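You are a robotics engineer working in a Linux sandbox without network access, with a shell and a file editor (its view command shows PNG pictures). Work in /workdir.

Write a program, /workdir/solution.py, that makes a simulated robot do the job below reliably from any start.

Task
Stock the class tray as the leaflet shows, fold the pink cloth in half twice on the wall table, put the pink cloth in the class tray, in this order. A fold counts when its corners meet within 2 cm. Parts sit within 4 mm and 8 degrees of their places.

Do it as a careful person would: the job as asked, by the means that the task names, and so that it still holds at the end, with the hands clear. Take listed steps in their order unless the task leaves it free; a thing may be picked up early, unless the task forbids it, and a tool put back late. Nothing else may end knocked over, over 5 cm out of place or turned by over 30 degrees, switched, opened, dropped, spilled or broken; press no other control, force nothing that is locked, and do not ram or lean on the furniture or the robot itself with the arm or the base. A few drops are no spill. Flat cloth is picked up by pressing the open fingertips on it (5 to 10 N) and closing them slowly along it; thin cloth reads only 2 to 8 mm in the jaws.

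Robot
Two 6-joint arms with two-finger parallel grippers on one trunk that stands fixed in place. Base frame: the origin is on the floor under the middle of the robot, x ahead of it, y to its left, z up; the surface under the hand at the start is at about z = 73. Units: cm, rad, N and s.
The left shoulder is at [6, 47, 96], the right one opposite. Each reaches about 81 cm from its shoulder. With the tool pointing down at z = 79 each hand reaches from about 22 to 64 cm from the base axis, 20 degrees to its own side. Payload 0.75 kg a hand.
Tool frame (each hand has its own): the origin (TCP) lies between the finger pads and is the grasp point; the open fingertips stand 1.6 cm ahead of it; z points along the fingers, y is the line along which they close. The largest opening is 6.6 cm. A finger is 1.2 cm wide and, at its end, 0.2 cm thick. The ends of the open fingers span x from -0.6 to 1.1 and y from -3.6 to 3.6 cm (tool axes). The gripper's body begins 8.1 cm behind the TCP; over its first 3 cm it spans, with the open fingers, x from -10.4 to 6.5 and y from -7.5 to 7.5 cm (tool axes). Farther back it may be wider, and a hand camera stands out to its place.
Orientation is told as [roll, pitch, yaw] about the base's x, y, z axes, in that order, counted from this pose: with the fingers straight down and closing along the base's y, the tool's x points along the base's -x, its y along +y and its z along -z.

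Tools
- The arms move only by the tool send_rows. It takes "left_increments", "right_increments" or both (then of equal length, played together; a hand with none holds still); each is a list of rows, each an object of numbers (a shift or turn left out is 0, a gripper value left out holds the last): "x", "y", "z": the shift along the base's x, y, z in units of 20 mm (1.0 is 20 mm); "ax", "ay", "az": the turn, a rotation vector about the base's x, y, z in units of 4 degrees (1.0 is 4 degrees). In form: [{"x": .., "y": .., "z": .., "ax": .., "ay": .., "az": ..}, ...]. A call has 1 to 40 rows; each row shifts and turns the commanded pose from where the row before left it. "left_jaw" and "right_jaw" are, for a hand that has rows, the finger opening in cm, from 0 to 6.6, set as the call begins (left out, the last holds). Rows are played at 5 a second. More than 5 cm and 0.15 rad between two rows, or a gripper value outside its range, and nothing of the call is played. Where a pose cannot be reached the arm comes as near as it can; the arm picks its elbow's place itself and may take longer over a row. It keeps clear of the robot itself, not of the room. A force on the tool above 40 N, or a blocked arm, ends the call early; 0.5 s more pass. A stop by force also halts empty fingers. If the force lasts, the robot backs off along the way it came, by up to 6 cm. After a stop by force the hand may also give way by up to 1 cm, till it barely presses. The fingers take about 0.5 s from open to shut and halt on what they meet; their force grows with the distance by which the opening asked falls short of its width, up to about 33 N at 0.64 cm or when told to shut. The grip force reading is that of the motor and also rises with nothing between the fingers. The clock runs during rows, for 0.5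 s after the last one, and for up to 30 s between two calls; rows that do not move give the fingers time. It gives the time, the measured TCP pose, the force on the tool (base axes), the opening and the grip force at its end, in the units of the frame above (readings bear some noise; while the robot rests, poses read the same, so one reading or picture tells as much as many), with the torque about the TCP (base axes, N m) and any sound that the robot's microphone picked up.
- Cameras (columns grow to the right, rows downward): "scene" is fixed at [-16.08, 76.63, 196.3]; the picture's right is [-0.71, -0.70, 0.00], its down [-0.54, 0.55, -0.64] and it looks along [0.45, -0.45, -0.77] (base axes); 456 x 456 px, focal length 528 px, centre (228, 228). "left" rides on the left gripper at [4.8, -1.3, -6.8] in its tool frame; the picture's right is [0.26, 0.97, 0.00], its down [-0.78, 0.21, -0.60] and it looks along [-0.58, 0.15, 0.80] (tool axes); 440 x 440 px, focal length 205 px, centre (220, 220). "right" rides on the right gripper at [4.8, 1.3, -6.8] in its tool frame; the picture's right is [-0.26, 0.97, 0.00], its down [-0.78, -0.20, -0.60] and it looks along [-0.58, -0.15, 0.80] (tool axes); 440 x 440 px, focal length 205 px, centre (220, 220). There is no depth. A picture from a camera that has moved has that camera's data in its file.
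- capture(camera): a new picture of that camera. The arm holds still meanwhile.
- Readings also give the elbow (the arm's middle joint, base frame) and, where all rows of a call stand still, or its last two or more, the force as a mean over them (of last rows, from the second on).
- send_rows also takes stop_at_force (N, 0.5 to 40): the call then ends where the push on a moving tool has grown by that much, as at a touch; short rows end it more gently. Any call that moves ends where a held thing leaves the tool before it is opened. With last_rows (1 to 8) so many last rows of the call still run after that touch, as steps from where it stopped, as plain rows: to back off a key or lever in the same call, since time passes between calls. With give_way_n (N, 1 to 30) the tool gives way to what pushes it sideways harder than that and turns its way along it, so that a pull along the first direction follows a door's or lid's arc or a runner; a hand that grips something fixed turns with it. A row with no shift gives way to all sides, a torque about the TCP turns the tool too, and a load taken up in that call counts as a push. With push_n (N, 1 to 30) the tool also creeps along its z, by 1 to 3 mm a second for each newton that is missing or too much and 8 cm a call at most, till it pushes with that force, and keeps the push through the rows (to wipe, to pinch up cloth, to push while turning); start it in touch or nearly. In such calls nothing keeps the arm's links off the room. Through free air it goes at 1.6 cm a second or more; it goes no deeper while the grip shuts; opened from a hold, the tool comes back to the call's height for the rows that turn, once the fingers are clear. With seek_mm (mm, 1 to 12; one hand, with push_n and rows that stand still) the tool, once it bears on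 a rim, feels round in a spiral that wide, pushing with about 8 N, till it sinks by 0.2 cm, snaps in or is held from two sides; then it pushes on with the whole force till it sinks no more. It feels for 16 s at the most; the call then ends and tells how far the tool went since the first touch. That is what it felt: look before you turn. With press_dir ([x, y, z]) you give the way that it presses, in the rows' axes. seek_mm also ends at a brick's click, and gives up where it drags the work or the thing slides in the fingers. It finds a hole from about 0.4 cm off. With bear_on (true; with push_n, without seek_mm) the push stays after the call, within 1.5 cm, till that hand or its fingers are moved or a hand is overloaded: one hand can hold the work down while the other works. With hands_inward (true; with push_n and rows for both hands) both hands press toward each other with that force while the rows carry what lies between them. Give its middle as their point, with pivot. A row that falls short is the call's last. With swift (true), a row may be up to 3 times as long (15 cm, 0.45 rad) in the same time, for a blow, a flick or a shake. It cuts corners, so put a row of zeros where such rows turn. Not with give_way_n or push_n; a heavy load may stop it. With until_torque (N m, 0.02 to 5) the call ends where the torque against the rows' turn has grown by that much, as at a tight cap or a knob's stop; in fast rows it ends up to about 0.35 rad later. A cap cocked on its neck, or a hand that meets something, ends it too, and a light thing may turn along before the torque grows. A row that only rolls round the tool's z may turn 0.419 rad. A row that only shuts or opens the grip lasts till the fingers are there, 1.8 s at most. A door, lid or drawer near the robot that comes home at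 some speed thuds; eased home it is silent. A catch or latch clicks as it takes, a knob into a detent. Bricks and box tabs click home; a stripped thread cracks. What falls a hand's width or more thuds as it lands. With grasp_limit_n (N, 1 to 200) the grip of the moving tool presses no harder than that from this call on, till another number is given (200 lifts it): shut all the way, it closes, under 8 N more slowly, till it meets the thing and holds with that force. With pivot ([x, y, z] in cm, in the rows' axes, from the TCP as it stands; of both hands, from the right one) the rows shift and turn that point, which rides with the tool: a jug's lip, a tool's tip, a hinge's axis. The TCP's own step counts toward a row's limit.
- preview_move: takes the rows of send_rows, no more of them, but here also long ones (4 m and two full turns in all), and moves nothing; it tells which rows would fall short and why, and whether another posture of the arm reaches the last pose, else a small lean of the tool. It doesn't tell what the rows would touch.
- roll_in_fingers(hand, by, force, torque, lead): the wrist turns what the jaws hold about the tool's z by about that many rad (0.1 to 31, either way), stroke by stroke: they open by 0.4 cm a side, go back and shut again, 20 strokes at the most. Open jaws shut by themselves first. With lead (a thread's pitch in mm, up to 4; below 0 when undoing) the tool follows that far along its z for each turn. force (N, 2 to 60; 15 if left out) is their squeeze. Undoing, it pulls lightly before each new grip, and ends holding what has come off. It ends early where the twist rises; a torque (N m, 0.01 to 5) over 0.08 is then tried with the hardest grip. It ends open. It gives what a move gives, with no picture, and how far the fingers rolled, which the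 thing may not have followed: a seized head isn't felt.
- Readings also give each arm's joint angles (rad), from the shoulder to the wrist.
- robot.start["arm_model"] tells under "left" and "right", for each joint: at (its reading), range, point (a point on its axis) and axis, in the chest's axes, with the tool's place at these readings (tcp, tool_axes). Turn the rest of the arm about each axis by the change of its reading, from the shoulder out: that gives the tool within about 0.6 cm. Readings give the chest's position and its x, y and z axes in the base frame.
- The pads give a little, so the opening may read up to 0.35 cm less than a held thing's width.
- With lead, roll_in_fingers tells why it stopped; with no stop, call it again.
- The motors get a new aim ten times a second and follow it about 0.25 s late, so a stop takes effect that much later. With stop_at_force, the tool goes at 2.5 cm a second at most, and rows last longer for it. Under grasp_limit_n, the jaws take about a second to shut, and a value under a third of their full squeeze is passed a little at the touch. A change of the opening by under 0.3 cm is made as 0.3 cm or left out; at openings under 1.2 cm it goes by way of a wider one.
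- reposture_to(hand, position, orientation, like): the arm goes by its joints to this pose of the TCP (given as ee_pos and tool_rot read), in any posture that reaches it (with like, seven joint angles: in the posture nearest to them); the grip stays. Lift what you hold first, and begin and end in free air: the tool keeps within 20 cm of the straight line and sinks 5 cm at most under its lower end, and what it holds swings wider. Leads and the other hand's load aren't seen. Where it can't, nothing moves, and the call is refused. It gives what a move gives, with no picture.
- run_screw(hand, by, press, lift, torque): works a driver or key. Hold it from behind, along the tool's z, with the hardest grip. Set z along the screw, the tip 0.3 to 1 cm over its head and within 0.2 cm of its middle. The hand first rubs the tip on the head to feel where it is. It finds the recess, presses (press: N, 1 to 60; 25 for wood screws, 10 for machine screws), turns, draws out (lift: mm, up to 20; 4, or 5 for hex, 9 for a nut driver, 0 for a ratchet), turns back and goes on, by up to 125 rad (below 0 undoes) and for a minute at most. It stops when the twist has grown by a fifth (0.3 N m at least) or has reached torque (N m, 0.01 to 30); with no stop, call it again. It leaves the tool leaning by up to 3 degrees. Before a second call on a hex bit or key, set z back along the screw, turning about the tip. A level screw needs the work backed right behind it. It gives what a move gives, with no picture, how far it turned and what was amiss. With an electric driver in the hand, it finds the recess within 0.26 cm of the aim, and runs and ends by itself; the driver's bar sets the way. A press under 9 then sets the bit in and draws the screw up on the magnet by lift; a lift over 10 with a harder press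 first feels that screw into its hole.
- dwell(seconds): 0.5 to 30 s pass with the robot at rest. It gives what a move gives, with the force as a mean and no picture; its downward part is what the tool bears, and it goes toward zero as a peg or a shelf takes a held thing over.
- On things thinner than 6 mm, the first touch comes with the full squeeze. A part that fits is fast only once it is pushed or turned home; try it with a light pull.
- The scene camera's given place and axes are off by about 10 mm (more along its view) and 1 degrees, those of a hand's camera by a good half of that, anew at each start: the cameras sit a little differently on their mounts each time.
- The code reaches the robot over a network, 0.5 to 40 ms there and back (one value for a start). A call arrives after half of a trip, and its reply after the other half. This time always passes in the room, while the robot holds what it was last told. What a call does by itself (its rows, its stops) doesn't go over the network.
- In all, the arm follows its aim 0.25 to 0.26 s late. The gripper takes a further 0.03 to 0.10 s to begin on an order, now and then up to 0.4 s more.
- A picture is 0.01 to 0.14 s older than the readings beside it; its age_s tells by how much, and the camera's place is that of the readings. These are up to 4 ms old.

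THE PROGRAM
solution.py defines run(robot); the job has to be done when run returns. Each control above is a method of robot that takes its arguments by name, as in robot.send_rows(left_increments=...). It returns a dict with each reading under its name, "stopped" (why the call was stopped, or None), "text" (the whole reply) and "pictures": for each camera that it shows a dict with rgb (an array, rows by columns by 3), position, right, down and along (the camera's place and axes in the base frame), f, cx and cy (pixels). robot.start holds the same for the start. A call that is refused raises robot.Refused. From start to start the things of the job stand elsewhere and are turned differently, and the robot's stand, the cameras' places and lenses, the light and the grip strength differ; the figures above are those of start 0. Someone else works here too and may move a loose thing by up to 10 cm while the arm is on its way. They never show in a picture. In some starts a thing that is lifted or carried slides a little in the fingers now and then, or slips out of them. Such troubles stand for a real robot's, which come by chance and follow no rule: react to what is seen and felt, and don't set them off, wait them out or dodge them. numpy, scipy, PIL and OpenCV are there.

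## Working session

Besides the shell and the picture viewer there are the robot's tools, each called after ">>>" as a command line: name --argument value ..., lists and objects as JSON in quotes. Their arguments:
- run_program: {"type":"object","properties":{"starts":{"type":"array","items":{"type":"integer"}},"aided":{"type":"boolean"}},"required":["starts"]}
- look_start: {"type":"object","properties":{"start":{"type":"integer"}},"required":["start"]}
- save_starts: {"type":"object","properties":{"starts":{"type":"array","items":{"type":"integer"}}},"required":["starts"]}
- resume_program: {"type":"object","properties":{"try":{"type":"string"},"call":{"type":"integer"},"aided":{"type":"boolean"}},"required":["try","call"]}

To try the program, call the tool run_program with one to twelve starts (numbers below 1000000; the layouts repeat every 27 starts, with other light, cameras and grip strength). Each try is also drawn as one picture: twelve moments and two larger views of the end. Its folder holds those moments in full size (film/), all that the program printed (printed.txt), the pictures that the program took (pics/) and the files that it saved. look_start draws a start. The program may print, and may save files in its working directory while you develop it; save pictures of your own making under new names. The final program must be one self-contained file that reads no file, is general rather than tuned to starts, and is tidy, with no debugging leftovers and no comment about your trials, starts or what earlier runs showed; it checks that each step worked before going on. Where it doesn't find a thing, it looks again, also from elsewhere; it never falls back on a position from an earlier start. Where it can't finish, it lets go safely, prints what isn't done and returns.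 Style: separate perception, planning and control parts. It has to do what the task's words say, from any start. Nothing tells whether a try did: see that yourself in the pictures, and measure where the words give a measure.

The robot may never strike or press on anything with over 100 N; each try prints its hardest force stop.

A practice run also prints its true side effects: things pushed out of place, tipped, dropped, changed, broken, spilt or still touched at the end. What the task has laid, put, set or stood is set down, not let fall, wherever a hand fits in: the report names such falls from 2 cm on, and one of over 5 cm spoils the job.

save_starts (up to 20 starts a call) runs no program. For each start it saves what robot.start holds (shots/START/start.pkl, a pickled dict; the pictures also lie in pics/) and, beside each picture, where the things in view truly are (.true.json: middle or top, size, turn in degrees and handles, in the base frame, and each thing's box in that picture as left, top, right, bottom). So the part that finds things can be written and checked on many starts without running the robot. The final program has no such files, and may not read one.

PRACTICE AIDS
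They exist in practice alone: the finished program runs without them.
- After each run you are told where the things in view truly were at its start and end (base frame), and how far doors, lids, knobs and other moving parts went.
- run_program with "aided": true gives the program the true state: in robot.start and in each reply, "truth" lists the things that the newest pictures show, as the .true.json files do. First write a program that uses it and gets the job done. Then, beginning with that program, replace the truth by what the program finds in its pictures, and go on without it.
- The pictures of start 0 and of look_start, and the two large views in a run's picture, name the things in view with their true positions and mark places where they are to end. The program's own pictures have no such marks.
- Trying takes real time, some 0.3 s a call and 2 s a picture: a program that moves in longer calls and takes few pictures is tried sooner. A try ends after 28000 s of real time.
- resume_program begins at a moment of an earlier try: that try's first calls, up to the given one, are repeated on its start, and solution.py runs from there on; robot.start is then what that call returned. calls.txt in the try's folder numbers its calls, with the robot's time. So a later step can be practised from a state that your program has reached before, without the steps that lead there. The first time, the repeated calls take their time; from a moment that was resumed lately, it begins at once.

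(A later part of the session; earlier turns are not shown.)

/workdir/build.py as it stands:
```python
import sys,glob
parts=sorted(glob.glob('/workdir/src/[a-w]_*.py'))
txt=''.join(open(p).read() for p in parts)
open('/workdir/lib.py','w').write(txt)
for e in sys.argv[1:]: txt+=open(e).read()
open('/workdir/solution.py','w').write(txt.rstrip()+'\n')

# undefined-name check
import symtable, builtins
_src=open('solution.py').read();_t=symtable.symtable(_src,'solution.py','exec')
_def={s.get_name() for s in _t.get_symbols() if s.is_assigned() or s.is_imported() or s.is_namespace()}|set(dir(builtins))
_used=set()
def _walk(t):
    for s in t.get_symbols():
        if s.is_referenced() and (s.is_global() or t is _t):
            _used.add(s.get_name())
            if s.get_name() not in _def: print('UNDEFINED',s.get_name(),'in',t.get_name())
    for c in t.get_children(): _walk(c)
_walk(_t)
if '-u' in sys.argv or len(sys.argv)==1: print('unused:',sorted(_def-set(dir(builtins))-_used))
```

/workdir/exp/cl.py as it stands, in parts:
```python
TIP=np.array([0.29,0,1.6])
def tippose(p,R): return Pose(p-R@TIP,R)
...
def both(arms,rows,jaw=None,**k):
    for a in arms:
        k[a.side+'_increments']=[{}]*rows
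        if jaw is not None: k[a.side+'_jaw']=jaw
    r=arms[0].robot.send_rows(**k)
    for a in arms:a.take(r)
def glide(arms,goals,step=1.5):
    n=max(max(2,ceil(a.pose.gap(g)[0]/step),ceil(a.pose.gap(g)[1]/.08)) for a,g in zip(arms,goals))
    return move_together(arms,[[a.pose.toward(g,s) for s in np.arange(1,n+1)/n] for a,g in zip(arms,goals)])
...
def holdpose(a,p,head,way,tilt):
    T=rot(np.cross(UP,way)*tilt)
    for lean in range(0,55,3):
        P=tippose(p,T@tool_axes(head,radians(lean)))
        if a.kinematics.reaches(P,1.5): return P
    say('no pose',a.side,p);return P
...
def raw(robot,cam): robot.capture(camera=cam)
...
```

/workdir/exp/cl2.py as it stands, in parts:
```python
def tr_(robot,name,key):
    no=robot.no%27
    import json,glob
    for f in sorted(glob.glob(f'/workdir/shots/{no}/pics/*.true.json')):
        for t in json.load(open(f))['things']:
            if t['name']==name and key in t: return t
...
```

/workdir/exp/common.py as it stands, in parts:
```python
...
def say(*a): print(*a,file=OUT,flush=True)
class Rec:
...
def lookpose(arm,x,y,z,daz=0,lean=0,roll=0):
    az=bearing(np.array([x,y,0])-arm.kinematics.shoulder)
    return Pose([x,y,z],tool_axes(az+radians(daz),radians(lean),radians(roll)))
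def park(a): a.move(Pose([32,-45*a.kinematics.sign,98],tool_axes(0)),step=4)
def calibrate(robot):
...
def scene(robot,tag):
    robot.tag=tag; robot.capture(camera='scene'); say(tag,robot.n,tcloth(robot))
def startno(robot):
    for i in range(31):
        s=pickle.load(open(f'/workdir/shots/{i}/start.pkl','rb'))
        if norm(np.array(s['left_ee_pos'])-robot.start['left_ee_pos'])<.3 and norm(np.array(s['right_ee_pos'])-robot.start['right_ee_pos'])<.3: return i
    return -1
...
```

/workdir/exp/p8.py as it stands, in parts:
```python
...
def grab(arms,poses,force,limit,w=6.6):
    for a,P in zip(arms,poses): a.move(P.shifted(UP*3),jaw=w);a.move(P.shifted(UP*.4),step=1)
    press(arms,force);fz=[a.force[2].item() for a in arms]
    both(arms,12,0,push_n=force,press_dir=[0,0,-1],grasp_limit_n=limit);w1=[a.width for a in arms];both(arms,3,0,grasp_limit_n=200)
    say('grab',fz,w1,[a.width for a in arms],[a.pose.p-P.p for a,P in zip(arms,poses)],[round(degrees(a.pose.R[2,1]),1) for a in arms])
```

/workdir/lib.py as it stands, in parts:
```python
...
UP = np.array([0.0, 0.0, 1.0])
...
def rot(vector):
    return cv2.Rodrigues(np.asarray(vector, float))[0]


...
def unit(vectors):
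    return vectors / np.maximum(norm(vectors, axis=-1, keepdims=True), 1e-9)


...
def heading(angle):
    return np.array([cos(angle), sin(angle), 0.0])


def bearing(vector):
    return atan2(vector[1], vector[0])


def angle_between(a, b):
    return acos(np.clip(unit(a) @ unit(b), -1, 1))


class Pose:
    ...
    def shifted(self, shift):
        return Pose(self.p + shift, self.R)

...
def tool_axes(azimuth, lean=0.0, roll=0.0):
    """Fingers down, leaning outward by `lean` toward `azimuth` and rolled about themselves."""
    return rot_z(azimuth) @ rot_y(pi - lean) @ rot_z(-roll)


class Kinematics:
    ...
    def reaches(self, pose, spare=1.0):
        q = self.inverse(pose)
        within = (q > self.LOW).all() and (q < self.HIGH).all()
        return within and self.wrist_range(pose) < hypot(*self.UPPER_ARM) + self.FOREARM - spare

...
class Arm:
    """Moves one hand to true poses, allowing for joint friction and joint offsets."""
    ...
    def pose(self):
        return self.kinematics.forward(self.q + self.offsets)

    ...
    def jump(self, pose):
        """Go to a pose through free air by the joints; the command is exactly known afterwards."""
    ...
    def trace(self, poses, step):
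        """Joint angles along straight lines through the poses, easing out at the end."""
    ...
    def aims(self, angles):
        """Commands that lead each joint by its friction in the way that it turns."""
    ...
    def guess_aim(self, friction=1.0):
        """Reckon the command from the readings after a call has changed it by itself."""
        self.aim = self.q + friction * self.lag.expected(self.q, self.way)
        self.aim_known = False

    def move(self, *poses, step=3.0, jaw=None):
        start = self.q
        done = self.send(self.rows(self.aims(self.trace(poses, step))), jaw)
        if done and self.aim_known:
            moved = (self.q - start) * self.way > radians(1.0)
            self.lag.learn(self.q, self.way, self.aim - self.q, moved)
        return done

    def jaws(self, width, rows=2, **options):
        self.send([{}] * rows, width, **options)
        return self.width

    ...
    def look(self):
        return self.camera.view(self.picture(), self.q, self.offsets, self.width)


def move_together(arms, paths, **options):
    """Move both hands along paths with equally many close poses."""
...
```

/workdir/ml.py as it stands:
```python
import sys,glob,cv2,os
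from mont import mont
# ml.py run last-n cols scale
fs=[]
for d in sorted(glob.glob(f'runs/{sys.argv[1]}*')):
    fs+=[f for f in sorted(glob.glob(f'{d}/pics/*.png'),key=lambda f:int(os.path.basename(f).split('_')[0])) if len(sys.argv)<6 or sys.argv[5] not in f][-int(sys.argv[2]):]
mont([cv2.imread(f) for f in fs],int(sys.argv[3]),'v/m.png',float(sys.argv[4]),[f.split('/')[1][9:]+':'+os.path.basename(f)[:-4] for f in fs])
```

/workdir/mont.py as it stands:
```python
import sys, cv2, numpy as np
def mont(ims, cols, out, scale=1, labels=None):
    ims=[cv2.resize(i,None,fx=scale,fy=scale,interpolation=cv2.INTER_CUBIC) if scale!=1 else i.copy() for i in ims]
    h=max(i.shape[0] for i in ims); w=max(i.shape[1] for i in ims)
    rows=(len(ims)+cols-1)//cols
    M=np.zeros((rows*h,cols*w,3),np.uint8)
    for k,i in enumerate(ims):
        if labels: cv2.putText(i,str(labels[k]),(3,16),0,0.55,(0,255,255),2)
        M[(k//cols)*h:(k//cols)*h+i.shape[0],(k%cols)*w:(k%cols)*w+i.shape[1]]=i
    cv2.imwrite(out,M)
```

>>> run_program --starts '[0,1,4,7]' --aided true

```text
start 0: the program ran to its end; ended at 117 s after 81 calls; force stops 0; side effects: none; picture: runs/029_start0/film.png
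truly, at the start (base frame, cm): class tray middle [53.4, -29.7, 76.4], turned -93.0 degrees; ribbon spool middle [43.7, 37.9, 74.5], turned 152.0 degrees; ribbon spool middle [48.1, 51.1, 74.2], turned -62.0 degrees; ribbon spool middle [45.3, 25.8, 73.9], turned 90.0 degrees; ribbon spool middle [36.4, 48.5, 74.4], turned -161.0 degrees; ribbon spool middle [73.2, 49.2, 73.9], turned -35.0 degrees; stamen tube middle [35.3, 34.2, 76.4], turned -33.0 degrees; stamen tube middle [38.0, 26.5, 73.9], turned 175.0 degrees; stamen tube middle [51.9, 33.8, 77.0], turned -110.0 degrees; stamen tube middle [72.5, 34.0, 76.4], turned -66.0 degrees; tint pot middle [57.7, 36.3, 75.7], turned -70.0 degrees; tint pot middle [59.5, 43.9, 75.7], turned 123.0 degrees; pink cloth middle [49.1, 2.8, 73.1], its own corners [[35.4, 19.5, 73.1], [35.0, -13.7, 73.1], [62.6, -13.5, 73.1], [63.2, 18.7, 73.1]], 98% lying open; wall table top [56.0, 5.0, 73.0], turned -90.0 degrees; class tray top [47.6, -29.4, 73.5], turned -93.0 degrees
truly, at the end (base frame, cm): class tray middle [53.4, -29.7, 76.4], turned -93.0 degrees; ribbon spool middle [43.7, 37.9, 74.5], turned 152.0 degrees; ribbon spool middle [48.1, 51.1, 74.2], turned -62.0 degrees; ribbon spool middle [45.3, 25.8, 73.9], turned 90.0 degrees; ribbon spool middle [36.4, 48.5, 74.4], turned -161.0 degrees; ribbon spool middle [73.2, 49.2, 73.9], turned -35.0 degrees; stamen tube middle [35.3, 34.2, 76.4], turned -33.0 degrees; stamen tube middle [38.0, 26.5, 73.9], turned 175.0 degrees; stamen tube middle [51.9, 33.8, 77.0], turned -110.0 degrees; stamen tube middle [72.5, 34.0, 76.4], turned -66.0 degrees; tint pot middle [57.7, 36.3, 75.7], turned -70.0 degrees; tint pot middle [59.5, 43.9, 75.7], turned 123.0 degrees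; pink cloth middle [46.5, 8.4, 73.8], its own corners [[42.7, 19.7, 73.1], [41.6, 13.7, 73.6], [43.5, 12.0, 73.3], [43.4, 18.1, 73.1]], 26% lying open; wall table top [56.0, 5.0, 73.0], turned -90.0 degrees; leaflet middle [72.6, 7.3, 87.7], turned -88.0 degrees; parts board middle [52.2, 39.5, 74.1], turned -90.0 degrees

start 1: the program ran to its end; ended at 116 s after 81 calls; force stops 0; side effects: none; picture: runs/029_start1/film.png
truly, at the start (base frame, cm): class tray middle [58.3, -30.8, 76.4], turned -88.0 degrees; ribbon spool middle [35.8, 43.5, 74.3], turned 88.0 degrees; ribbon spool middle [53.8, 51.9, 73.9], turned 106.0 degrees; ribbon spool middle [40.4, 51.0, 74.2], turned -170.0 degrees; ribbon spool middle [48.6, 32.9, 74.5], turned -166.0 degrees; ribbon spool middle [40.9, 26.0, 73.9], turned -171.0 degrees; stamen tube middle [75.9, 39.3, 76.4], turned 57.0 degrees; stamen tube middle [56.9, 26.5, 73.9], turned 169.0 degrees; stamen tube middle [60.5, 52.0, 76.4], turned 2.0 degrees; stamen tube middle [47.2, 26.2, 76.4], turned -57.0 degrees; tint pot middle [74.5, 48.4, 75.1], turned 117.0 degrees; tint pot middle [53.3, 39.5, 75.7], turned 139.0 degrees; pink cloth middle [51.6, 3.7, 73.1], its own corners [[36.9, 19.6, 73.1], [38.5, -13.7, 73.1], [66.3, -11.8, 73.4], [64.8, 20.3, 73.1]], 100% lying open; wall table top [56.0, 5.0, 73.0], turned -90.0 degrees; class tray top [52.6, -31.0, 73.5], turned -88.0 degrees; parts board middle [52.2, 39.5, 74.1], turned -90.0 degrees
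truly, at the end (base frame, cm): class tray middle [58.3, -30.8, 76.4], turned -88.0 degrees; ribbon spool middle [35.8, 43.5, 74.3], turned 88.0 degrees; ribbon spool middle [53.8, 51.9, 73.9], turned 106.0 degrees; ribbon spool middle [40.4, 51.0, 74.2], turned -170.0 degrees; ribbon spool middle [48.6, 32.9, 74.5], turned -166.0 degrees; ribbon spool middle [40.9, 26.0, 73.9], turned -171.0 degrees; stamen tube middle [75.9, 39.3, 76.4], turned 57.0 degrees; stamen tube middle [56.9, 26.5, 73.9], turned 169.0 degrees; stamen tube middle [60.5, 52.0, 76.4], turned 2.0 degrees; stamen tube middle [47.2, 26.2, 76.4], turned -57.0 degrees; tint pot middle [74.5, 48.4, 75.1], turned 117.0 degrees; tint pot middle [53.3, 39.5, 75.7], turned 139.0 degrees; pink cloth middle [49.4, 13.7, 73.7], its own corners [[45.6, 24.9, 73.1], [46.1, 20.0, 75.7], [46.3, 17.9, 74.8], [46.7, 24.0, 73.1]], 26% lying open; wall table top [56.0, 5.0, 73.0], turned -90.0 degrees; class tray top [52.6, -31.0, 73.5], turned -88.0 degrees; leaflet middle [72.0, 7.3, 87.7], turned -90.0 degrees

start 4: the program ran to its end; ended at 115 s after 81 calls; force stops 0; side effects: none; picture: runs/029_start4/film.png
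truly, at the start (base frame, cm): class tray middle [55.1, -29.8, 76.4], turned -89.0 degrees; ribbon spool middle [72.6, 33.5, 73.9], turned -86.0 degrees; ribbon spool middle [46.5, 51.0, 74.2], turned -174.0 degrees; ribbon spool middle [37.5, 48.3, 74.5], turned 25.0 degrees; ribbon spool middle [55.9, 44.5, 74.5], turned 57.0 degrees; ribbon spool middle [55.8, 30.5, 74.5], turned 140.0 degrees; stamen tube middle [56.1, 36.4, 77.0], turned -92.0 degrees; stamen tube middle [64.4, 52.2, 76.4], turned 81.0 degrees; stamen tube middle [33.4, 34.4, 76.4], turned 56.0 degrees; stamen tube middle [57.7, 52.2, 76.4], turned 152.0 degrees; tint pot middle [73.7, 43.4, 75.1], turned -152.0 degrees; tint pot middle [72.5, 52.7, 75.1], turned -40.0 degrees; pink cloth middle [48.2, 8.0, 73.1], its own corners [[34.5, 24.7, 73.1], [34.1, -8.5, 73.1], [61.8, -8.3, 73.1], [62.3, 23.9, 73.1]], 98% lying open; wall table top [56.0, 5.0, 73.0], turned -90.0 degrees; class tray top [49.4, -29.9, 73.5], turned -89.0 degrees
truly, at the end (base frame, cm): class tray middle [55.1, -29.8, 76.4], turned -89.0 degrees; ribbon spool middle [72.6, 33.5, 73.9], turned -86.0 degrees; ribbon spool middle [46.5, 51.0, 74.2], turned -174.0 degrees; ribbon spool middle [37.5, 48.3, 74.5], turned 25.0 degrees; ribbon spool middle [55.9, 44.5, 74.5], turned 57.0 degrees; ribbon spool middle [55.8, 30.5, 74.5], turned 140.0 degrees; stamen tube middle [56.1, 36.4, 77.0], turned -92.0 degrees; stamen tube middle [64.4, 52.2, 76.4], turned 81.0 degrees; stamen tube middle [33.4, 34.4, 76.4], turned 56.0 degrees; stamen tube middle [57.7, 52.2, 76.4], turned 152.0 degrees; tint pot middle [73.7, 43.4, 75.1], turned -152.0 degrees; tint pot middle [72.5, 52.7, 75.1], turned -40.0 degrees; pink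 cloth middle [47.2, 8.0, 73.6], its own corners [[44.8, 19.8, 73.1], [40.9, 10.9, 73.5], [41.8, 8.7, 73.4], [44.5, 18.2, 73.1]], 26% lying open; wall table top [56.0, 5.0, 73.0], turned -90.0 degrees; leaflet middle [72.5, 6.7, 87.7], turned -91.0 degrees; parts board middle [52.2, 39.5, 74.1], turned -90.0 degrees

start 7: the program ran to its end; ended at 116 s after 81 calls; force stops 0; side effects: none; picture: runs/029_start7/film.png
truly, at the start (base frame, cm): class tray middle [54.5, -26.7, 76.4], turned -91.0 degrees; ribbon spool middle [42.5, 40.8, 74.5], turned -166.0 degrees; ribbon spool middle [68.8, 44.5, 73.9], turned -164.0 degrees; ribbon spool middle [32.8, 49.5, 74.5], turned 48.0 degrees; ribbon spool middle [31.1, 57.0, 73.9], turned -33.0 degrees; ribbon spool middle [52.8, 47.0, 74.5], turned -5.0 degrees; stamen tube middle [53.0, 30.0, 76.4], turned -48.0 degrees; stamen tube middle [38.2, 56.5, 76.4], turned -63.0 degrees; stamen tube middle [51.9, 41.3, 77.0], turned -133.0 degrees; stamen tube middle [69.1, 54.1, 76.4], turned -60.0 degrees; tint pot middle [43.9, 56.0, 75.1], turned -10.0 degrees; tint pot middle [46.6, 31.4, 74.3], turned 5.0 degrees; pink cloth middle [42.4, 10.4, 73.1], its own corners [[28.1, 26.6, 73.1], [28.8, -6.6, 73.1], [56.5, -5.4, 73.1], [56.0, 26.7, 73.1]], 98% lying open; wall table top [51.1, 10.0, 73.0], turned -90.0 degrees; class tray top [48.8, -26.6, 73.5], turned -91.0 degrees; parts board middle [47.2, 44.5, 74.1], turned -90.0 degrees
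truly, at the end (base frame, cm): class tray middle [54.5, -26.7, 76.4], turned -91.0 degrees; ribbon spool middle [42.5, 40.8, 74.5], turned -166.0 degrees; ribbon spool middle [68.8, 44.5, 73.9], turned -164.0 degrees; ribbon spool middle [32.8, 49.5, 74.5], turned 48.0 degrees; ribbon spool middle [31.1, 57.0, 73.9], turned -33.0 degrees; ribbon spool middle [52.8, 47.0, 74.5], turned -5.0 degrees; stamen tube middle [54.0, 33.7, 74.2], turned -19.0 degrees; stamen tube middle [38.2, 56.5, 76.4], turned -63.0 degrees; stamen tube middle [51.9, 41.3, 77.0], turned -133.0 degrees; stamen tube middle [69.1, 54.1, 76.4], turned -60.0 degrees; tint pot middle [43.9, 56.0, 75.1], turned -10.0 degrees; tint pot middle [46.6, 31.4, 74.3], turned 5.0 degrees; pink cloth middle [45.9, 11.0, 73.6], its own corners [[41.9, 22.0, 73.1], [39.1, 14.1, 73.4], [40.6, 12.0, 73.4], [42.4, 20.6, 73.1]], 26% lying open; wall table top [51.1, 10.0, 73.0], turned -90.0 degrees; class tray top [48.8, -26.6, 73.5], turned -91.0 degrees; leaflet middle [67.4, 8.0, 87.7], turned -88.0 degrees
```

```bash
cd /workdir; for d in runs/029*; do tail -n +3 $d/out.txt | cut -c1-150; done; python ml.py 029 6 6 0.62 scene
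```

```text
grab [11.5, 9.3] [0.22, 0.22] [0.19, 0.22] [array([ 0.15, -0.18, -0.05]), array([ 0.24,  0.2 , -0.06])] [-0.1, -0.2]
no pose left [55.12 13.44 74.4 ]
t: 75.2
left_ee_pos: [51.1, 15.7, 78.65]
left_tool_rot: [-0.468, -0.508, -1.644]
left_contact_force: [-22.4, 9.0, 3.4]
left_torque: [0.06, -0.25, 0.1]
left_width: 0.19
left_gripper_force: 32.9
left_joint angles: [0.403, 1.22, 0.0, 0.571, 0.593, 1.682, -1.398]
left_elbow: [33.83, 35.19, 100.71]
left hand out of reach, approached as far as the arm can: row 16 (row 16: joint 2 at its end (1 is at the
laid 52 43.7 22.3 73.1 | 32.4 -9.5 73.2 | 35.2 -10.8 73.1 | 44.4 20.9 73.1 top 75.3 open 0.52 spread 34.2
lean 27.00000000000001
grab [14.2] [0.25] [0.25] [array([ 0.7 , -0.71,  0.15])] [-0.6]
4 0.25 42.3 18.9 73.1 | 35.7 -9.6 73.9 | 37.7 -6.8 74.6 | 43.1 17.6 73.1 top 77.8 open 0.45 spread 29.3
up 0.25 42.6 19.4 73.1 | 37.1 -1.6 82.5 | 39.5 -0.4 82.3 | 43.3 18.0 73.1 top 85.6 open 0.35 spread 23.7
over 42.7 19.6 73.1 | 40.8 9.3 81.1 | 43.0 9.3 80.9 | 43.4 18.1 73.1 top 83.1 open 0.26 spread 13.2
down 42.7 19.7 73.1 | 41.7 12.3 76.4 | 44.0 12.3 76.0 | 43.4 18.1 73.1 top 78.7 open 0.25 spread 8.2
open 42.7 19.7 73.1 | 41.5 13.2 73.3 | 43.6 11.7 73.6 | 43.4 18.1 73.1 top 77.6 open 0.26 spread 8.1
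done 81 42.7 19.7 73.1 | 41.6 13.7 73.6 | 43.5 12.0 73.3 | 43.4 18.1 73.1 top 78.4 open 0.26 spread 7.7
grab [12.2, 11.9] [0.22, 0.22] [0.2, 0.2] [array([ 0.53, -0.36,  0.02]), array([ 0.66,  0.41, -0.08])] [0.1, -0.1]
no pose left [55.16 13.23 74.4 ]
t: 75.0
left_ee_pos: [51.43, 15.25, 79.62]
left_tool_rot: [-0.517, -0.534, -1.554]
left_contact_force: [-20.9, 9.0, 3.0]
left_torque: [0.03, -0.29, 0.13]
left_width: 0.2
left_gripper_force: 32.8
left_joint angles: [0.391, 1.223, 0.0, 0.548, 0.651, 1.693, -1.335]
left_elbow: [34.0, 35.51, 100.61]
left hand out of reach, approached as far as the arm can: row 16 (row 16: joint 2 at its end (1 is at t
laid 52 44.1 21.3 73.1 | 32.2 -10.1 73.2 | 33.2 -10.5 73.1 | 45.2 20.5 73.1 top 75.1 open 0.5 spread 33.6
lean 29.999999999999993
grab [12.6] [0.32] [0.28] [array([ 0.74, -0.72,  0.35])] [-0.3]
4 0.27 42.6 17.9 73.1 | 34.2 -11.7 74.9 | 35.3 -11.1 74.6 | 43.6 17.1 73.1 top 77.3 open 0.44 spread 30.8
up 0.27 42.6 18.0 73.1 | 36.6 -2.5 83.1 | 37.6 -2.8 82.6 | 43.7 17.2 73.1 top 84.4 open 0.34 spread 23.6
over 42.7 18.1 73.1 | 40.7 8.2 80.6 | 41.5 7.4 80.5 | 43.8 17.3 73.1 top 81.2 open 0.28 spread 13.1
down 43.1 18.8 73.1 | 43.0 12.5 76.5 | 43.7 11.8 76.1 | 44.1 17.9 73.1 top 77.4 open 0.26 spread 7.6
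open 43.4 18.8 73.1 | 42.5 12.7 74.5 | 43.2 11.6 74.4 | 44.4 17.8 73.1 top 77.7 open 0.26 spread 7.3
done 81 45.6 24.9 73.1 | 46.1 20.0 75.7 | 46.3 17.9 74.8 | 46.7 24.0 73.1 top 77.7 open 0.26 spread 7.2
grab [14.6, 9.8] [0.23, 0.23] [0.2, 0.23] [array([ 0.36, -0.17,  0.04]), array([ 0.61,  0.55, -0.04])] [0.3, 0.1]
no pose left [55.1  13.26 74.4 ]
t: 74.7
left_ee_pos: [51.17, 15.08, 78.65]
left_tool_rot: [-0.489, -0.452, -1.555]
left_contact_force: [-20.8, 8.2, 3.1]
left_torque: [0.04, -0.27, 0.12]
left_width: 0.2
left_gripper_force: 33.2
left_joint angles: [0.417, 1.216, 0.0, 0.567, 0.579, 1.663, -1.292]
left_elbow: [33.59, 34.79, 100.79]
left hand out of reach, approached as far as the arm can: row 16 (row 16: joint 2 at its end (1 is at 
laid 52 45.2 21.4 73.1 | 32.5 -10.0 73.1 | 35.1 -11.6 73.1 | 44.9 19.9 73.1 top 75.4 open 0.5 spread 34.5
lean 27.00000000000001
grab [11.3] [0.23] [0.23] [array([ 0.49, -0.66,  0.3 ])] [0.0]
4 0.23 44.0 18.8 73.1 | 34.9 -10.5 73.5 | 36.7 -9.3 73.1 | 43.9 17.4 73.1 top 77.6 open 0.43 spread 30.7
up 0.23 44.1 18.9 73.1 | 36.1 -2.8 82.2 | 38.4 -1.7 80.0 | 43.9 17.5 73.1 top 84.2 open 0.34 spread 24.9
over 44.2 19.0 73.1 | 40.4 7.2 80.3 | 42.2 7.8 78.2 | 44.0 17.5 73.1 top 81.7 open 0.26 spread 14.3
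down 44.3 19.4 73.1 | 41.4 10.0 76.7 | 42.7 9.8 74.5 | 44.1 17.8 73.1 top 77.8 open 0.26 spread 10.5
open 44.8 19.7 73.1 | 40.5 10.4 73.4 | 41.6 8.5 73.5 | 44.5 18.2 73.1 top 77.2 open 0.26 spread 11.7
done 81 44.8 19.8 73.1 | 40.9 10.9 73.5 | 41.8 8.7 73.4 | 44.5 18.2 73.1 top 77.1 open 0.26 spread 11.5
grab [15.0, 10.7] [0.22, 0.25] [0.22, 0.25] [array([0.29, 0.01, 0.14]), array([ 0.62,  0.57, -0.05])] [0.4, -0.1]
no pose left [55.18 16.58 74.4 ]
t: 73.5
left_ee_pos: [51.88, 19.48, 79.32]
left_tool_rot: [-0.627, -0.527, -1.459]
left_contact_force: [-21.5, 5.5, 4.5]
left_torque: [0.07, -0.26, 0.09]
left_width: 0.22
left_gripper_force: 24.6
left_joint angles: [0.311, 1.232, 0.0, 0.574, 0.674, 1.766, -1.34]
left_elbow: [34.82, 37.8, 100.31]
left hand out of reach, approached as far as the arm can: row 17 (row 17: joint 2 at its end (1 is at t
laid 52 43.0 25.0 73.1 | 33.0 -7.0 73.1 | 35.1 -8.4 73.1 | 43.6 23.6 73.1 top 75.2 open 0.5 spread 34.3
lean 18.00000000000001
grab [13.2] [0.25] [0.25] [array([ 0.47, -1.17,  0.41])] [-0.3]
4 0.25 41.7 21.5 73.1 | 36.1 -8.5 73.4 | 36.7 -6.7 73.2 | 42.3 20.3 73.1 top 77.9 open 0.43 spread 30.5
up 0.25 41.7 21.6 73.1 | 38.2 -2.1 81.6 | 38.3 0.4 80.0 | 42.3 20.3 73.1 top 84.2 open 0.33 spread 25.4
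over 41.8 21.8 73.1 | 40.4 8.4 81.8 | 40.7 9.8 79.6 | 42.4 20.5 73.1 top 84.0 open 0.26 spread 16.0
down 41.9 22.0 73.1 | 40.7 11.4 76.4 | 41.1 12.5 74.5 | 42.4 20.6 73.1 top 78.7 open 0.26 spread 11.2
open 41.9 22.0 73.1 | 39.2 13.8 73.3 | 40.6 11.9 73.4 | 42.4 20.6 73.1 top 76.5 open 0.26 spread 10.2
done 81 41.9 22.0 73.1 | 39.1 14.1 73.4 | 40.6 12.0 73.4 | 42.4 20.6 73.1 top 76.4 open 0.26 spread 10.1
```

View /workdir/v/m.png

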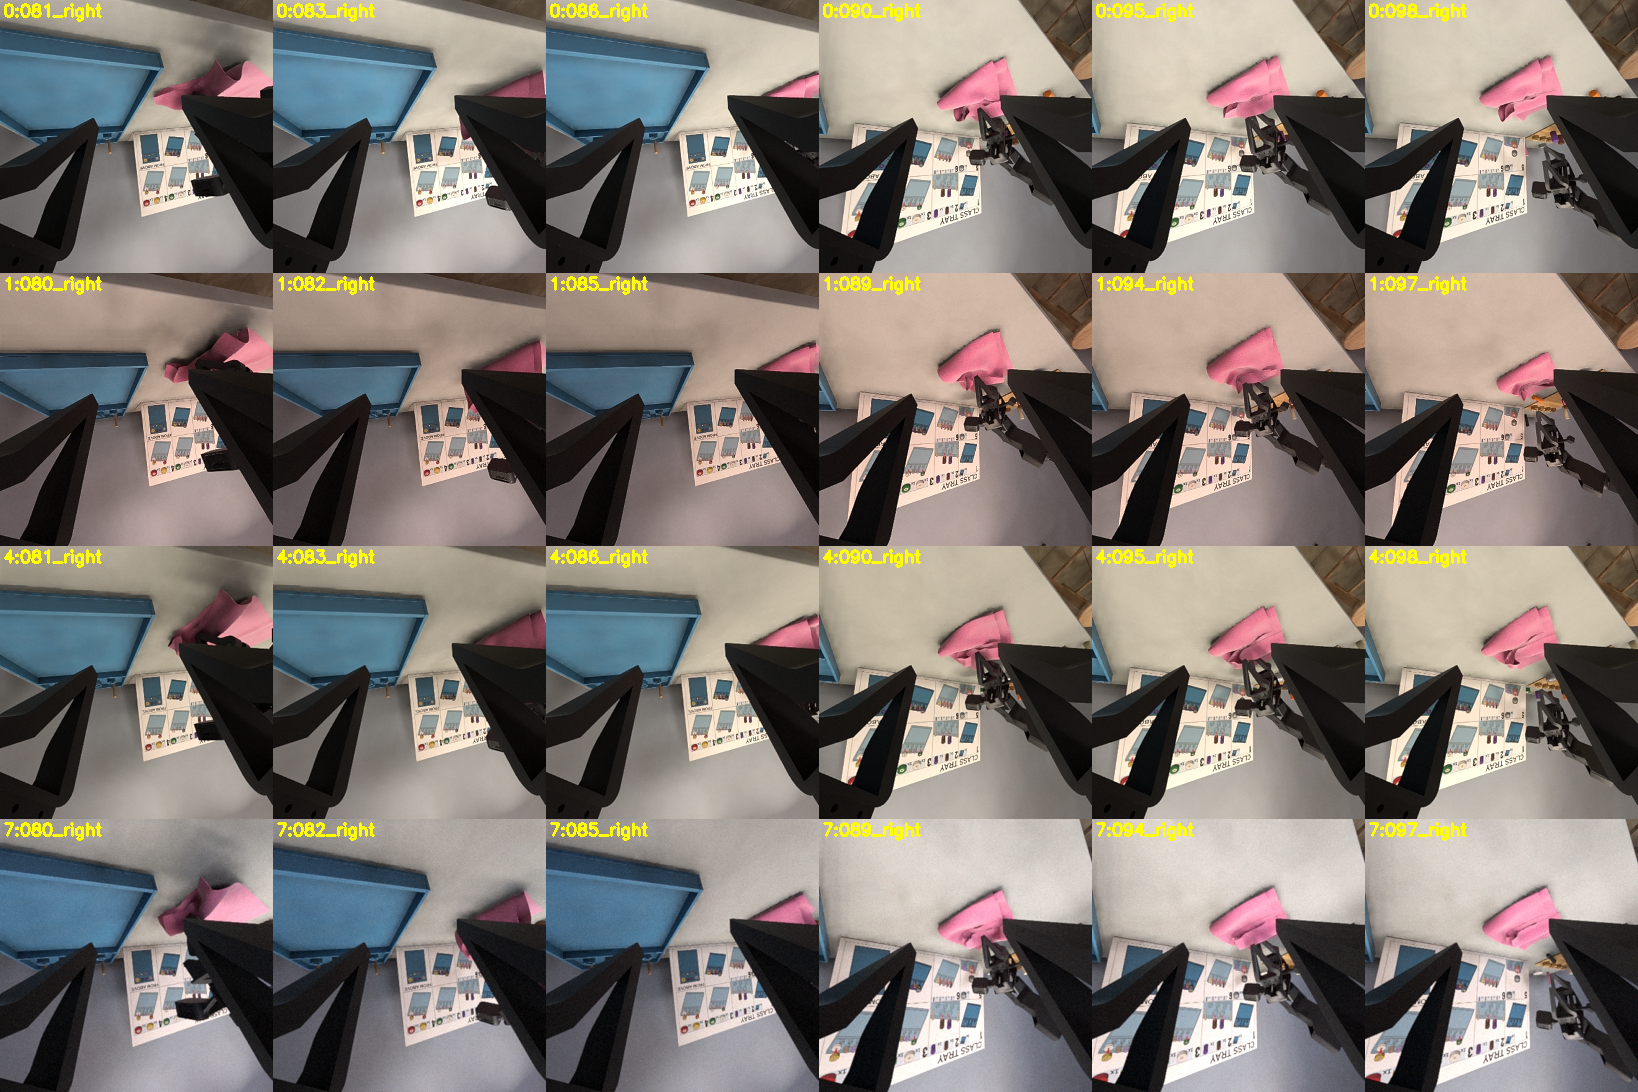

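```bash
cd /workdir; cat > exp/p11.py <<'E'
def run(robot):
    robot=Rec(robot);L,R=Arm(robot,'left'),Arm(robot,'right')
    for far,near in((L,R),):
      for fl in (0,12):
        park(near)
        far.jump(tippose(np.array([45.7,4,78]),tool_axes(0,radians(fl))));say('far',fl,far.pose(TIP))
        for flip in(0,1):
          for lean in(25,35,45,55):
            G=tippose(np.array([35.2,4,78]),tool_axes(0,radians(lean),pi*flip))
            try:
                near.jump(G.shifted([0,-20,3]))
                aim,way=near.aim.copy(),near.way.copy()
                rows=near.rows(near.aims(near.trace([G],1)));near.aim,near.way=aim,way
                t=robot.r.preview_move(**{near.side+'_increments':rows})['text']
                say(flip,lean,len(rows),near.kinematics.reaches(G),t[:260].replace('\n',' '))
            except robot.Refused as e: say(flip,lean,'refused',str(e)[:200])
        if fl==12:
            near.move(tippose(np.array([35.2,4,78]),tool_axes(0,radians(50),pi)),step=1.5);say(near.pose(TIP),near.force);raw(robot,'scene');raw(robot,'right');raw(robot,'left')
E
python build.py exp/common.py exp/cl.py exp/p11.py
```

```text
(no output)
```

>>> run_program --starts '[4]' --aided true

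```text
start 4: the program ran to its end; ended at 33 s after 36 calls; force stops 0; side effects: none; picture: runs/030_start4/film.png
truly, at the start (base frame, cm): class tray middle [55.1, -29.8, 76.4], turned -89.0 degrees; ribbon spool middle [72.6, 33.5, 73.9], turned -86.0 degrees; ribbon spool middle [46.5, 51.0, 74.2], turned -174.0 degrees; ribbon spool middle [37.5, 48.3, 74.5], turned 25.0 degrees; ribbon spool middle [55.9, 44.5, 74.5], turned 57.0 degrees; ribbon spool middle [55.8, 30.5, 74.5], turned 140.0 degrees; stamen tube middle [56.1, 36.4, 77.0], turned -92.0 degrees; stamen tube middle [64.4, 52.2, 76.4], turned 81.0 degrees; stamen tube middle [33.4, 34.4, 76.4], turned 56.0 degrees; stamen tube middle [57.7, 52.2, 76.4], turned 152.0 degrees; tint pot middle [73.7, 43.4, 75.1], turned -152.0 degrees; tint pot middle [72.5, 52.7, 75.1], turned -40.0 degrees; pink cloth middle [48.2, 8.0, 73.1], its own corners [[34.5, 24.7, 73.1], [34.1, -8.5, 73.1], [61.8, -8.3, 73.1], [62.3, 23.9, 73.1]], 98% lying open; wall table top [56.0, 5.0, 73.0], turned -90.0 degrees; class tray top [49.4, -29.9, 73.5], turned -89.0 degrees
truly, at the end (base frame, cm): class tray middle [55.1, -29.8, 76.4], turned -89.0 degrees; ribbon spool middle [72.6, 33.5, 73.9], turned -86.0 degrees; ribbon spool middle [46.5, 51.0, 74.2], turned -174.0 degrees; ribbon spool middle [37.5, 48.3, 74.5], turned 25.0 degrees; ribbon spool middle [55.9, 44.5, 74.5], turned 57.0 degrees; ribbon spool middle [55.8, 30.5, 74.5], turned 140.0 degrees; stamen tube middle [56.1, 36.4, 77.0], turned -92.0 degrees; stamen tube middle [64.4, 52.2, 76.4], turned 81.0 degrees; stamen tube middle [33.4, 34.4, 76.4], turned 56.0 degrees; stamen tube middle [57.7, 52.2, 76.4],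 turned 152.0 degrees; tint pot middle [73.7, 43.4, 75.1], turned -152.0 degrees; tint pot middle [72.5, 52.7, 75.1], turned -40.0 degrees; pink cloth middle [48.2, 8.0, 73.1], its own corners [[34.5, 24.7, 73.1], [34.1, -8.5, 73.1], [61.8, -8.3, 73.1], [62.3, 23.9, 73.1]], 98% lying open; wall table top [56.0, 5.0, 73.0], turned -90.0 degrees; class tray top [49.4, -29.9, 73.5], turned -89.0 degrees; leaflet middle [72.5, 6.7, 87.7], turned -91.0 degrees
```

```bash
cd /workdir; cat runs/030*/out.txt; python ml.py 030 3 3 1.2
```

```text
far 0 [45.51  3.94 77.63]
0 25 22 True every row is in reach
0 35 22 True every row is in reach
0 45 22 True every row is in reach
0 55 22 True every row is in reach
1 25 22 True every row is in reach
1 35 22 True every row is in reach
1 45 refused it found no way there; nothing moved
1 55 refused it found no way there; nothing moved
far 12 [45.62  4.06 77.35]
0 25 22 True right hand would fall short: row 18, 19, 20, 21 (row 18: the arm would meet the other arm; short by 1.0 cm and 0.0 rad; another posture of the arm reaches the last pose)
0 35 22 True every row is in reach
0 45 22 True every row is in reach
0 55 22 True every row is in reach
1 25 22 True every row is in reach
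1 35 22 True every row is in reach
1 45 refused it found no way there; nothing moved
1 55 refused it found no way there; nothing moved
[35.2  -9.28 79.38] [-1.9 -7.9  3.6]
```

View /workdir/v/m.png

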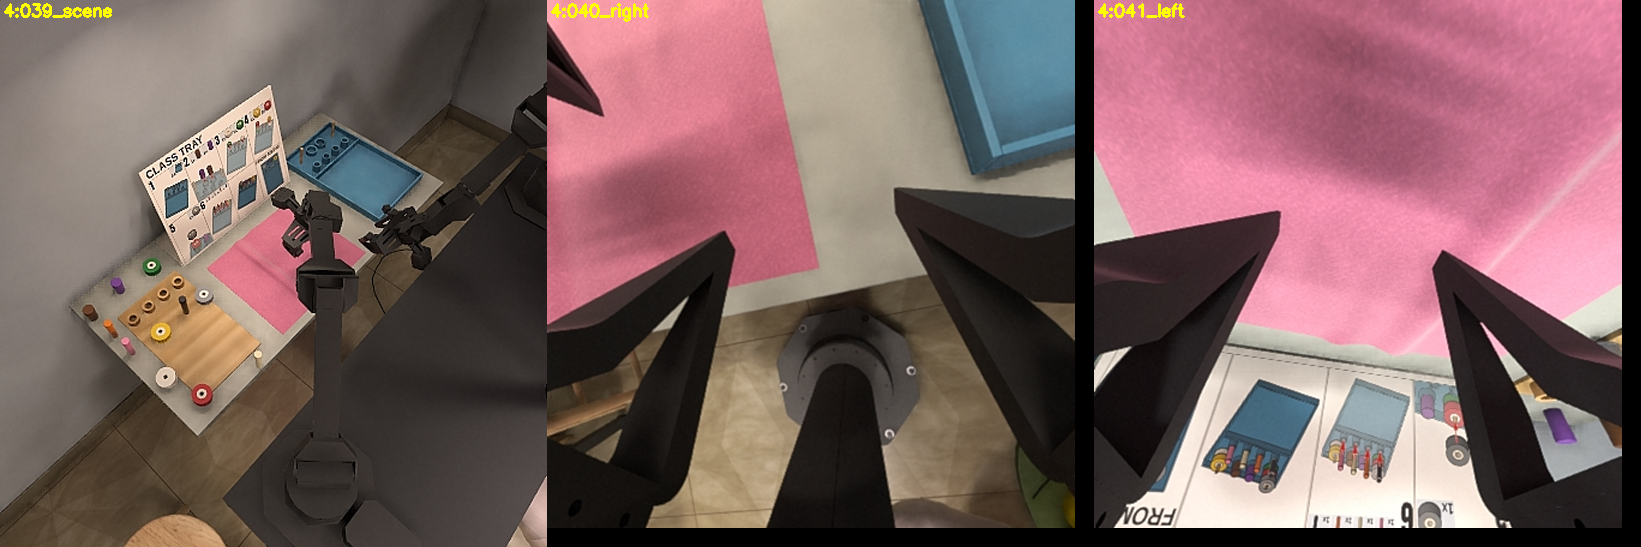

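```bash
cd /workdir; cat > exp/p12.py <<'E'
def fit(a,p,head,lean,way,tilt,spare=1.2):
    own=np.sign(way@(a.kinematics.shoulder-p))
    for t in tilt+own*np.radians(np.arange(0,90,3)):
        P=tippose(p,rot(np.cross(UP,way)*t)@tool_axes(head,lean))
        if a.kinematics.reaches(P,spare): return P
    say('no pose',a.side,p);return P
def layp(arms,length,ends,way,pose,drag=3):
    robot=arms[0].robot
    glide(arms,[pose(i,a.pose(TIP)*[1,1,0]+UP*(73+length+3),0) for i,a in enumerate(arms)])
    glide(arms,[pose(i,e-way*(length+drag)+UP*(length+3),0) for i,e in enumerate(ends)]);both(arms,4)
    for a in arms:a.guess_aim()
    scene(robot,'hang')
    paths=[]
    for i,e in enumerate(ends):
        path=[]
        for s in np.linspace(0,1,25)[1:]:
            d=s*(length+drag);z=np.interp(d,[0,1.5,4.5,length+drag],[length+1.5,length-1.2,length-2.8,1.3])
            path.append(pose(i,e-way*(length+drag-d)+UP*z,s))
        paths.append(path)
    move_together(arms,paths)
    for a,p in zip(arms,paths):
        if norm(a.pose.p-p[-1].p)>1.5: say('short',a.side,a.reply['text'][-300:])
    scene(robot,'down');both(arms,3,2.5)
def fold1(robot,L,R,c,mid,f=8):
    arms=(L,R);NL,NR,FR,FL=c;yaw=bearing(FL+FR-NL-NR);ex=heading(yaw);ey=np.cross(UP,ex)
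    poses=[]
    for a,s in((L,1),(R,-1)):
        g=((NL+FL)/2 if s>0 else (NR+FR)/2)-s*ey*2.5
        P=holdpose(a,g,yaw-s*pi/2,ex,0)
        a.move(P.shifted(UP*10));poses.append(P)
    grab(arms,poses,f,20);glide(arms,[a.pose.shifted(UP*4) for a in arms],1)
    for a in arms:a.guess_aim()
    scene(robot,'tent');ex=heading(0);ey=np.cross(UP,ex);span=norm((L.pose(TIP)-R.pose(TIP))[:2])-.2
    layp(arms,10.85,[mid+ey*span/2,mid-ey*span/2],-ex,lambda i,p,s:holdpose(arms[i],p,(i-.5)*pi,-ex,s*radians(35)))
    glide(arms,[a.pose.shifted(-ex*3.5+UP*.3) for a in arms],1);glide(arms,[a.pose.shifted(UP*8) for a in arms],2);scene(robot,'laid')
def fold2(robot,L,R,f=12):
    c=own(robot);ey=unit((c[0]+c[3]-c[1]-c[2])*[1,1,0]);ex=np.cross(ey,UP);psi=bearing(ex);m=c.mean(0)
    inner=max(0,(c[:2].mean(0)-m)@ex,(c[2:].mean(0)-m)@ex)
    gB=m-ex*(inner+1.6);gF=m-ex*(13.5-1.6);gB[2]=gF[2]=73.2
    far,near=(L,R) if m[1]>0 else (R,L);arms=(far,near)
    P=holdpose(far,gB,psi,ex,0);lf=angle_between(P.R[:,2],-UP);ln=max(lf+radians(28),angle_between(holdpose(near,gF,psi,ex,0).R[:,2],-UP))
    poses=[P,tippose(gF,tool_axes(psi,ln))];say('leans',degrees(lf),degrees(ln),gF,gB)
    near.jump(poses[1].shifted([0,-near.kinematics.sign*20,8]));far.jump(P.shifted(UP*6));near.move(poses[1].shifted(UP*6))
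    for a in arms:a.jaws(6.6,1)
    glide(arms,[p.shifted(UP*3) for p in poses])
    grab(arms,poses,f,20);glide(arms,[a.pose.shifted(UP*6) for a in arms],1)
    for a in arms:a.guess_aim();a.look()
    scene(robot,'tent2');say([a.pose(TIP) for a in arms],[a.width for a in arms])
    span=norm((far.pose(TIP)-near.pose(TIP))[:2]);mid=(gB+gF)/2-ey*8.2
    layp(arms,13.6,[mid+ex*span/2,mid-ex*span/2],-ey,lambda i,p,s:fit(arms[i],p,psi,(lf,ln)[i],-ey,s*radians(20)))
    glide(arms,[a.pose.shifted(-ey*2+UP*2.5) for a in arms],1);glide(arms,[a.pose.shifted(UP*6) for a in arms],2);park(R);L.move(lookpose(L,38,m[1]-3,90,0,15,-30),jaw=6.6);raw(robot,'left');scene(robot,'done')
def run(robot):
    robot=Rec(robot);robot.no=no=startno(robot);say(no)
    L,R,c=calibrate(robot)
    rim=tr_(robot,'class tray','centre')['centre'][1]+11.5;edge=28.15 if no in(7,) else 33.15
    y=max(rim+19.5,3) if rim+19.5>-3 else -3
    fold1(robot,L,R,c,np.array([max(edge,32)+3.7,y,73.1]));fold2(robot,L,R)
E
python build.py exp/common.py exp/cl.py exp/cl2.py exp/p8.py exp/p12.py
```

```text
UNDEFINED SRC in resumed
```

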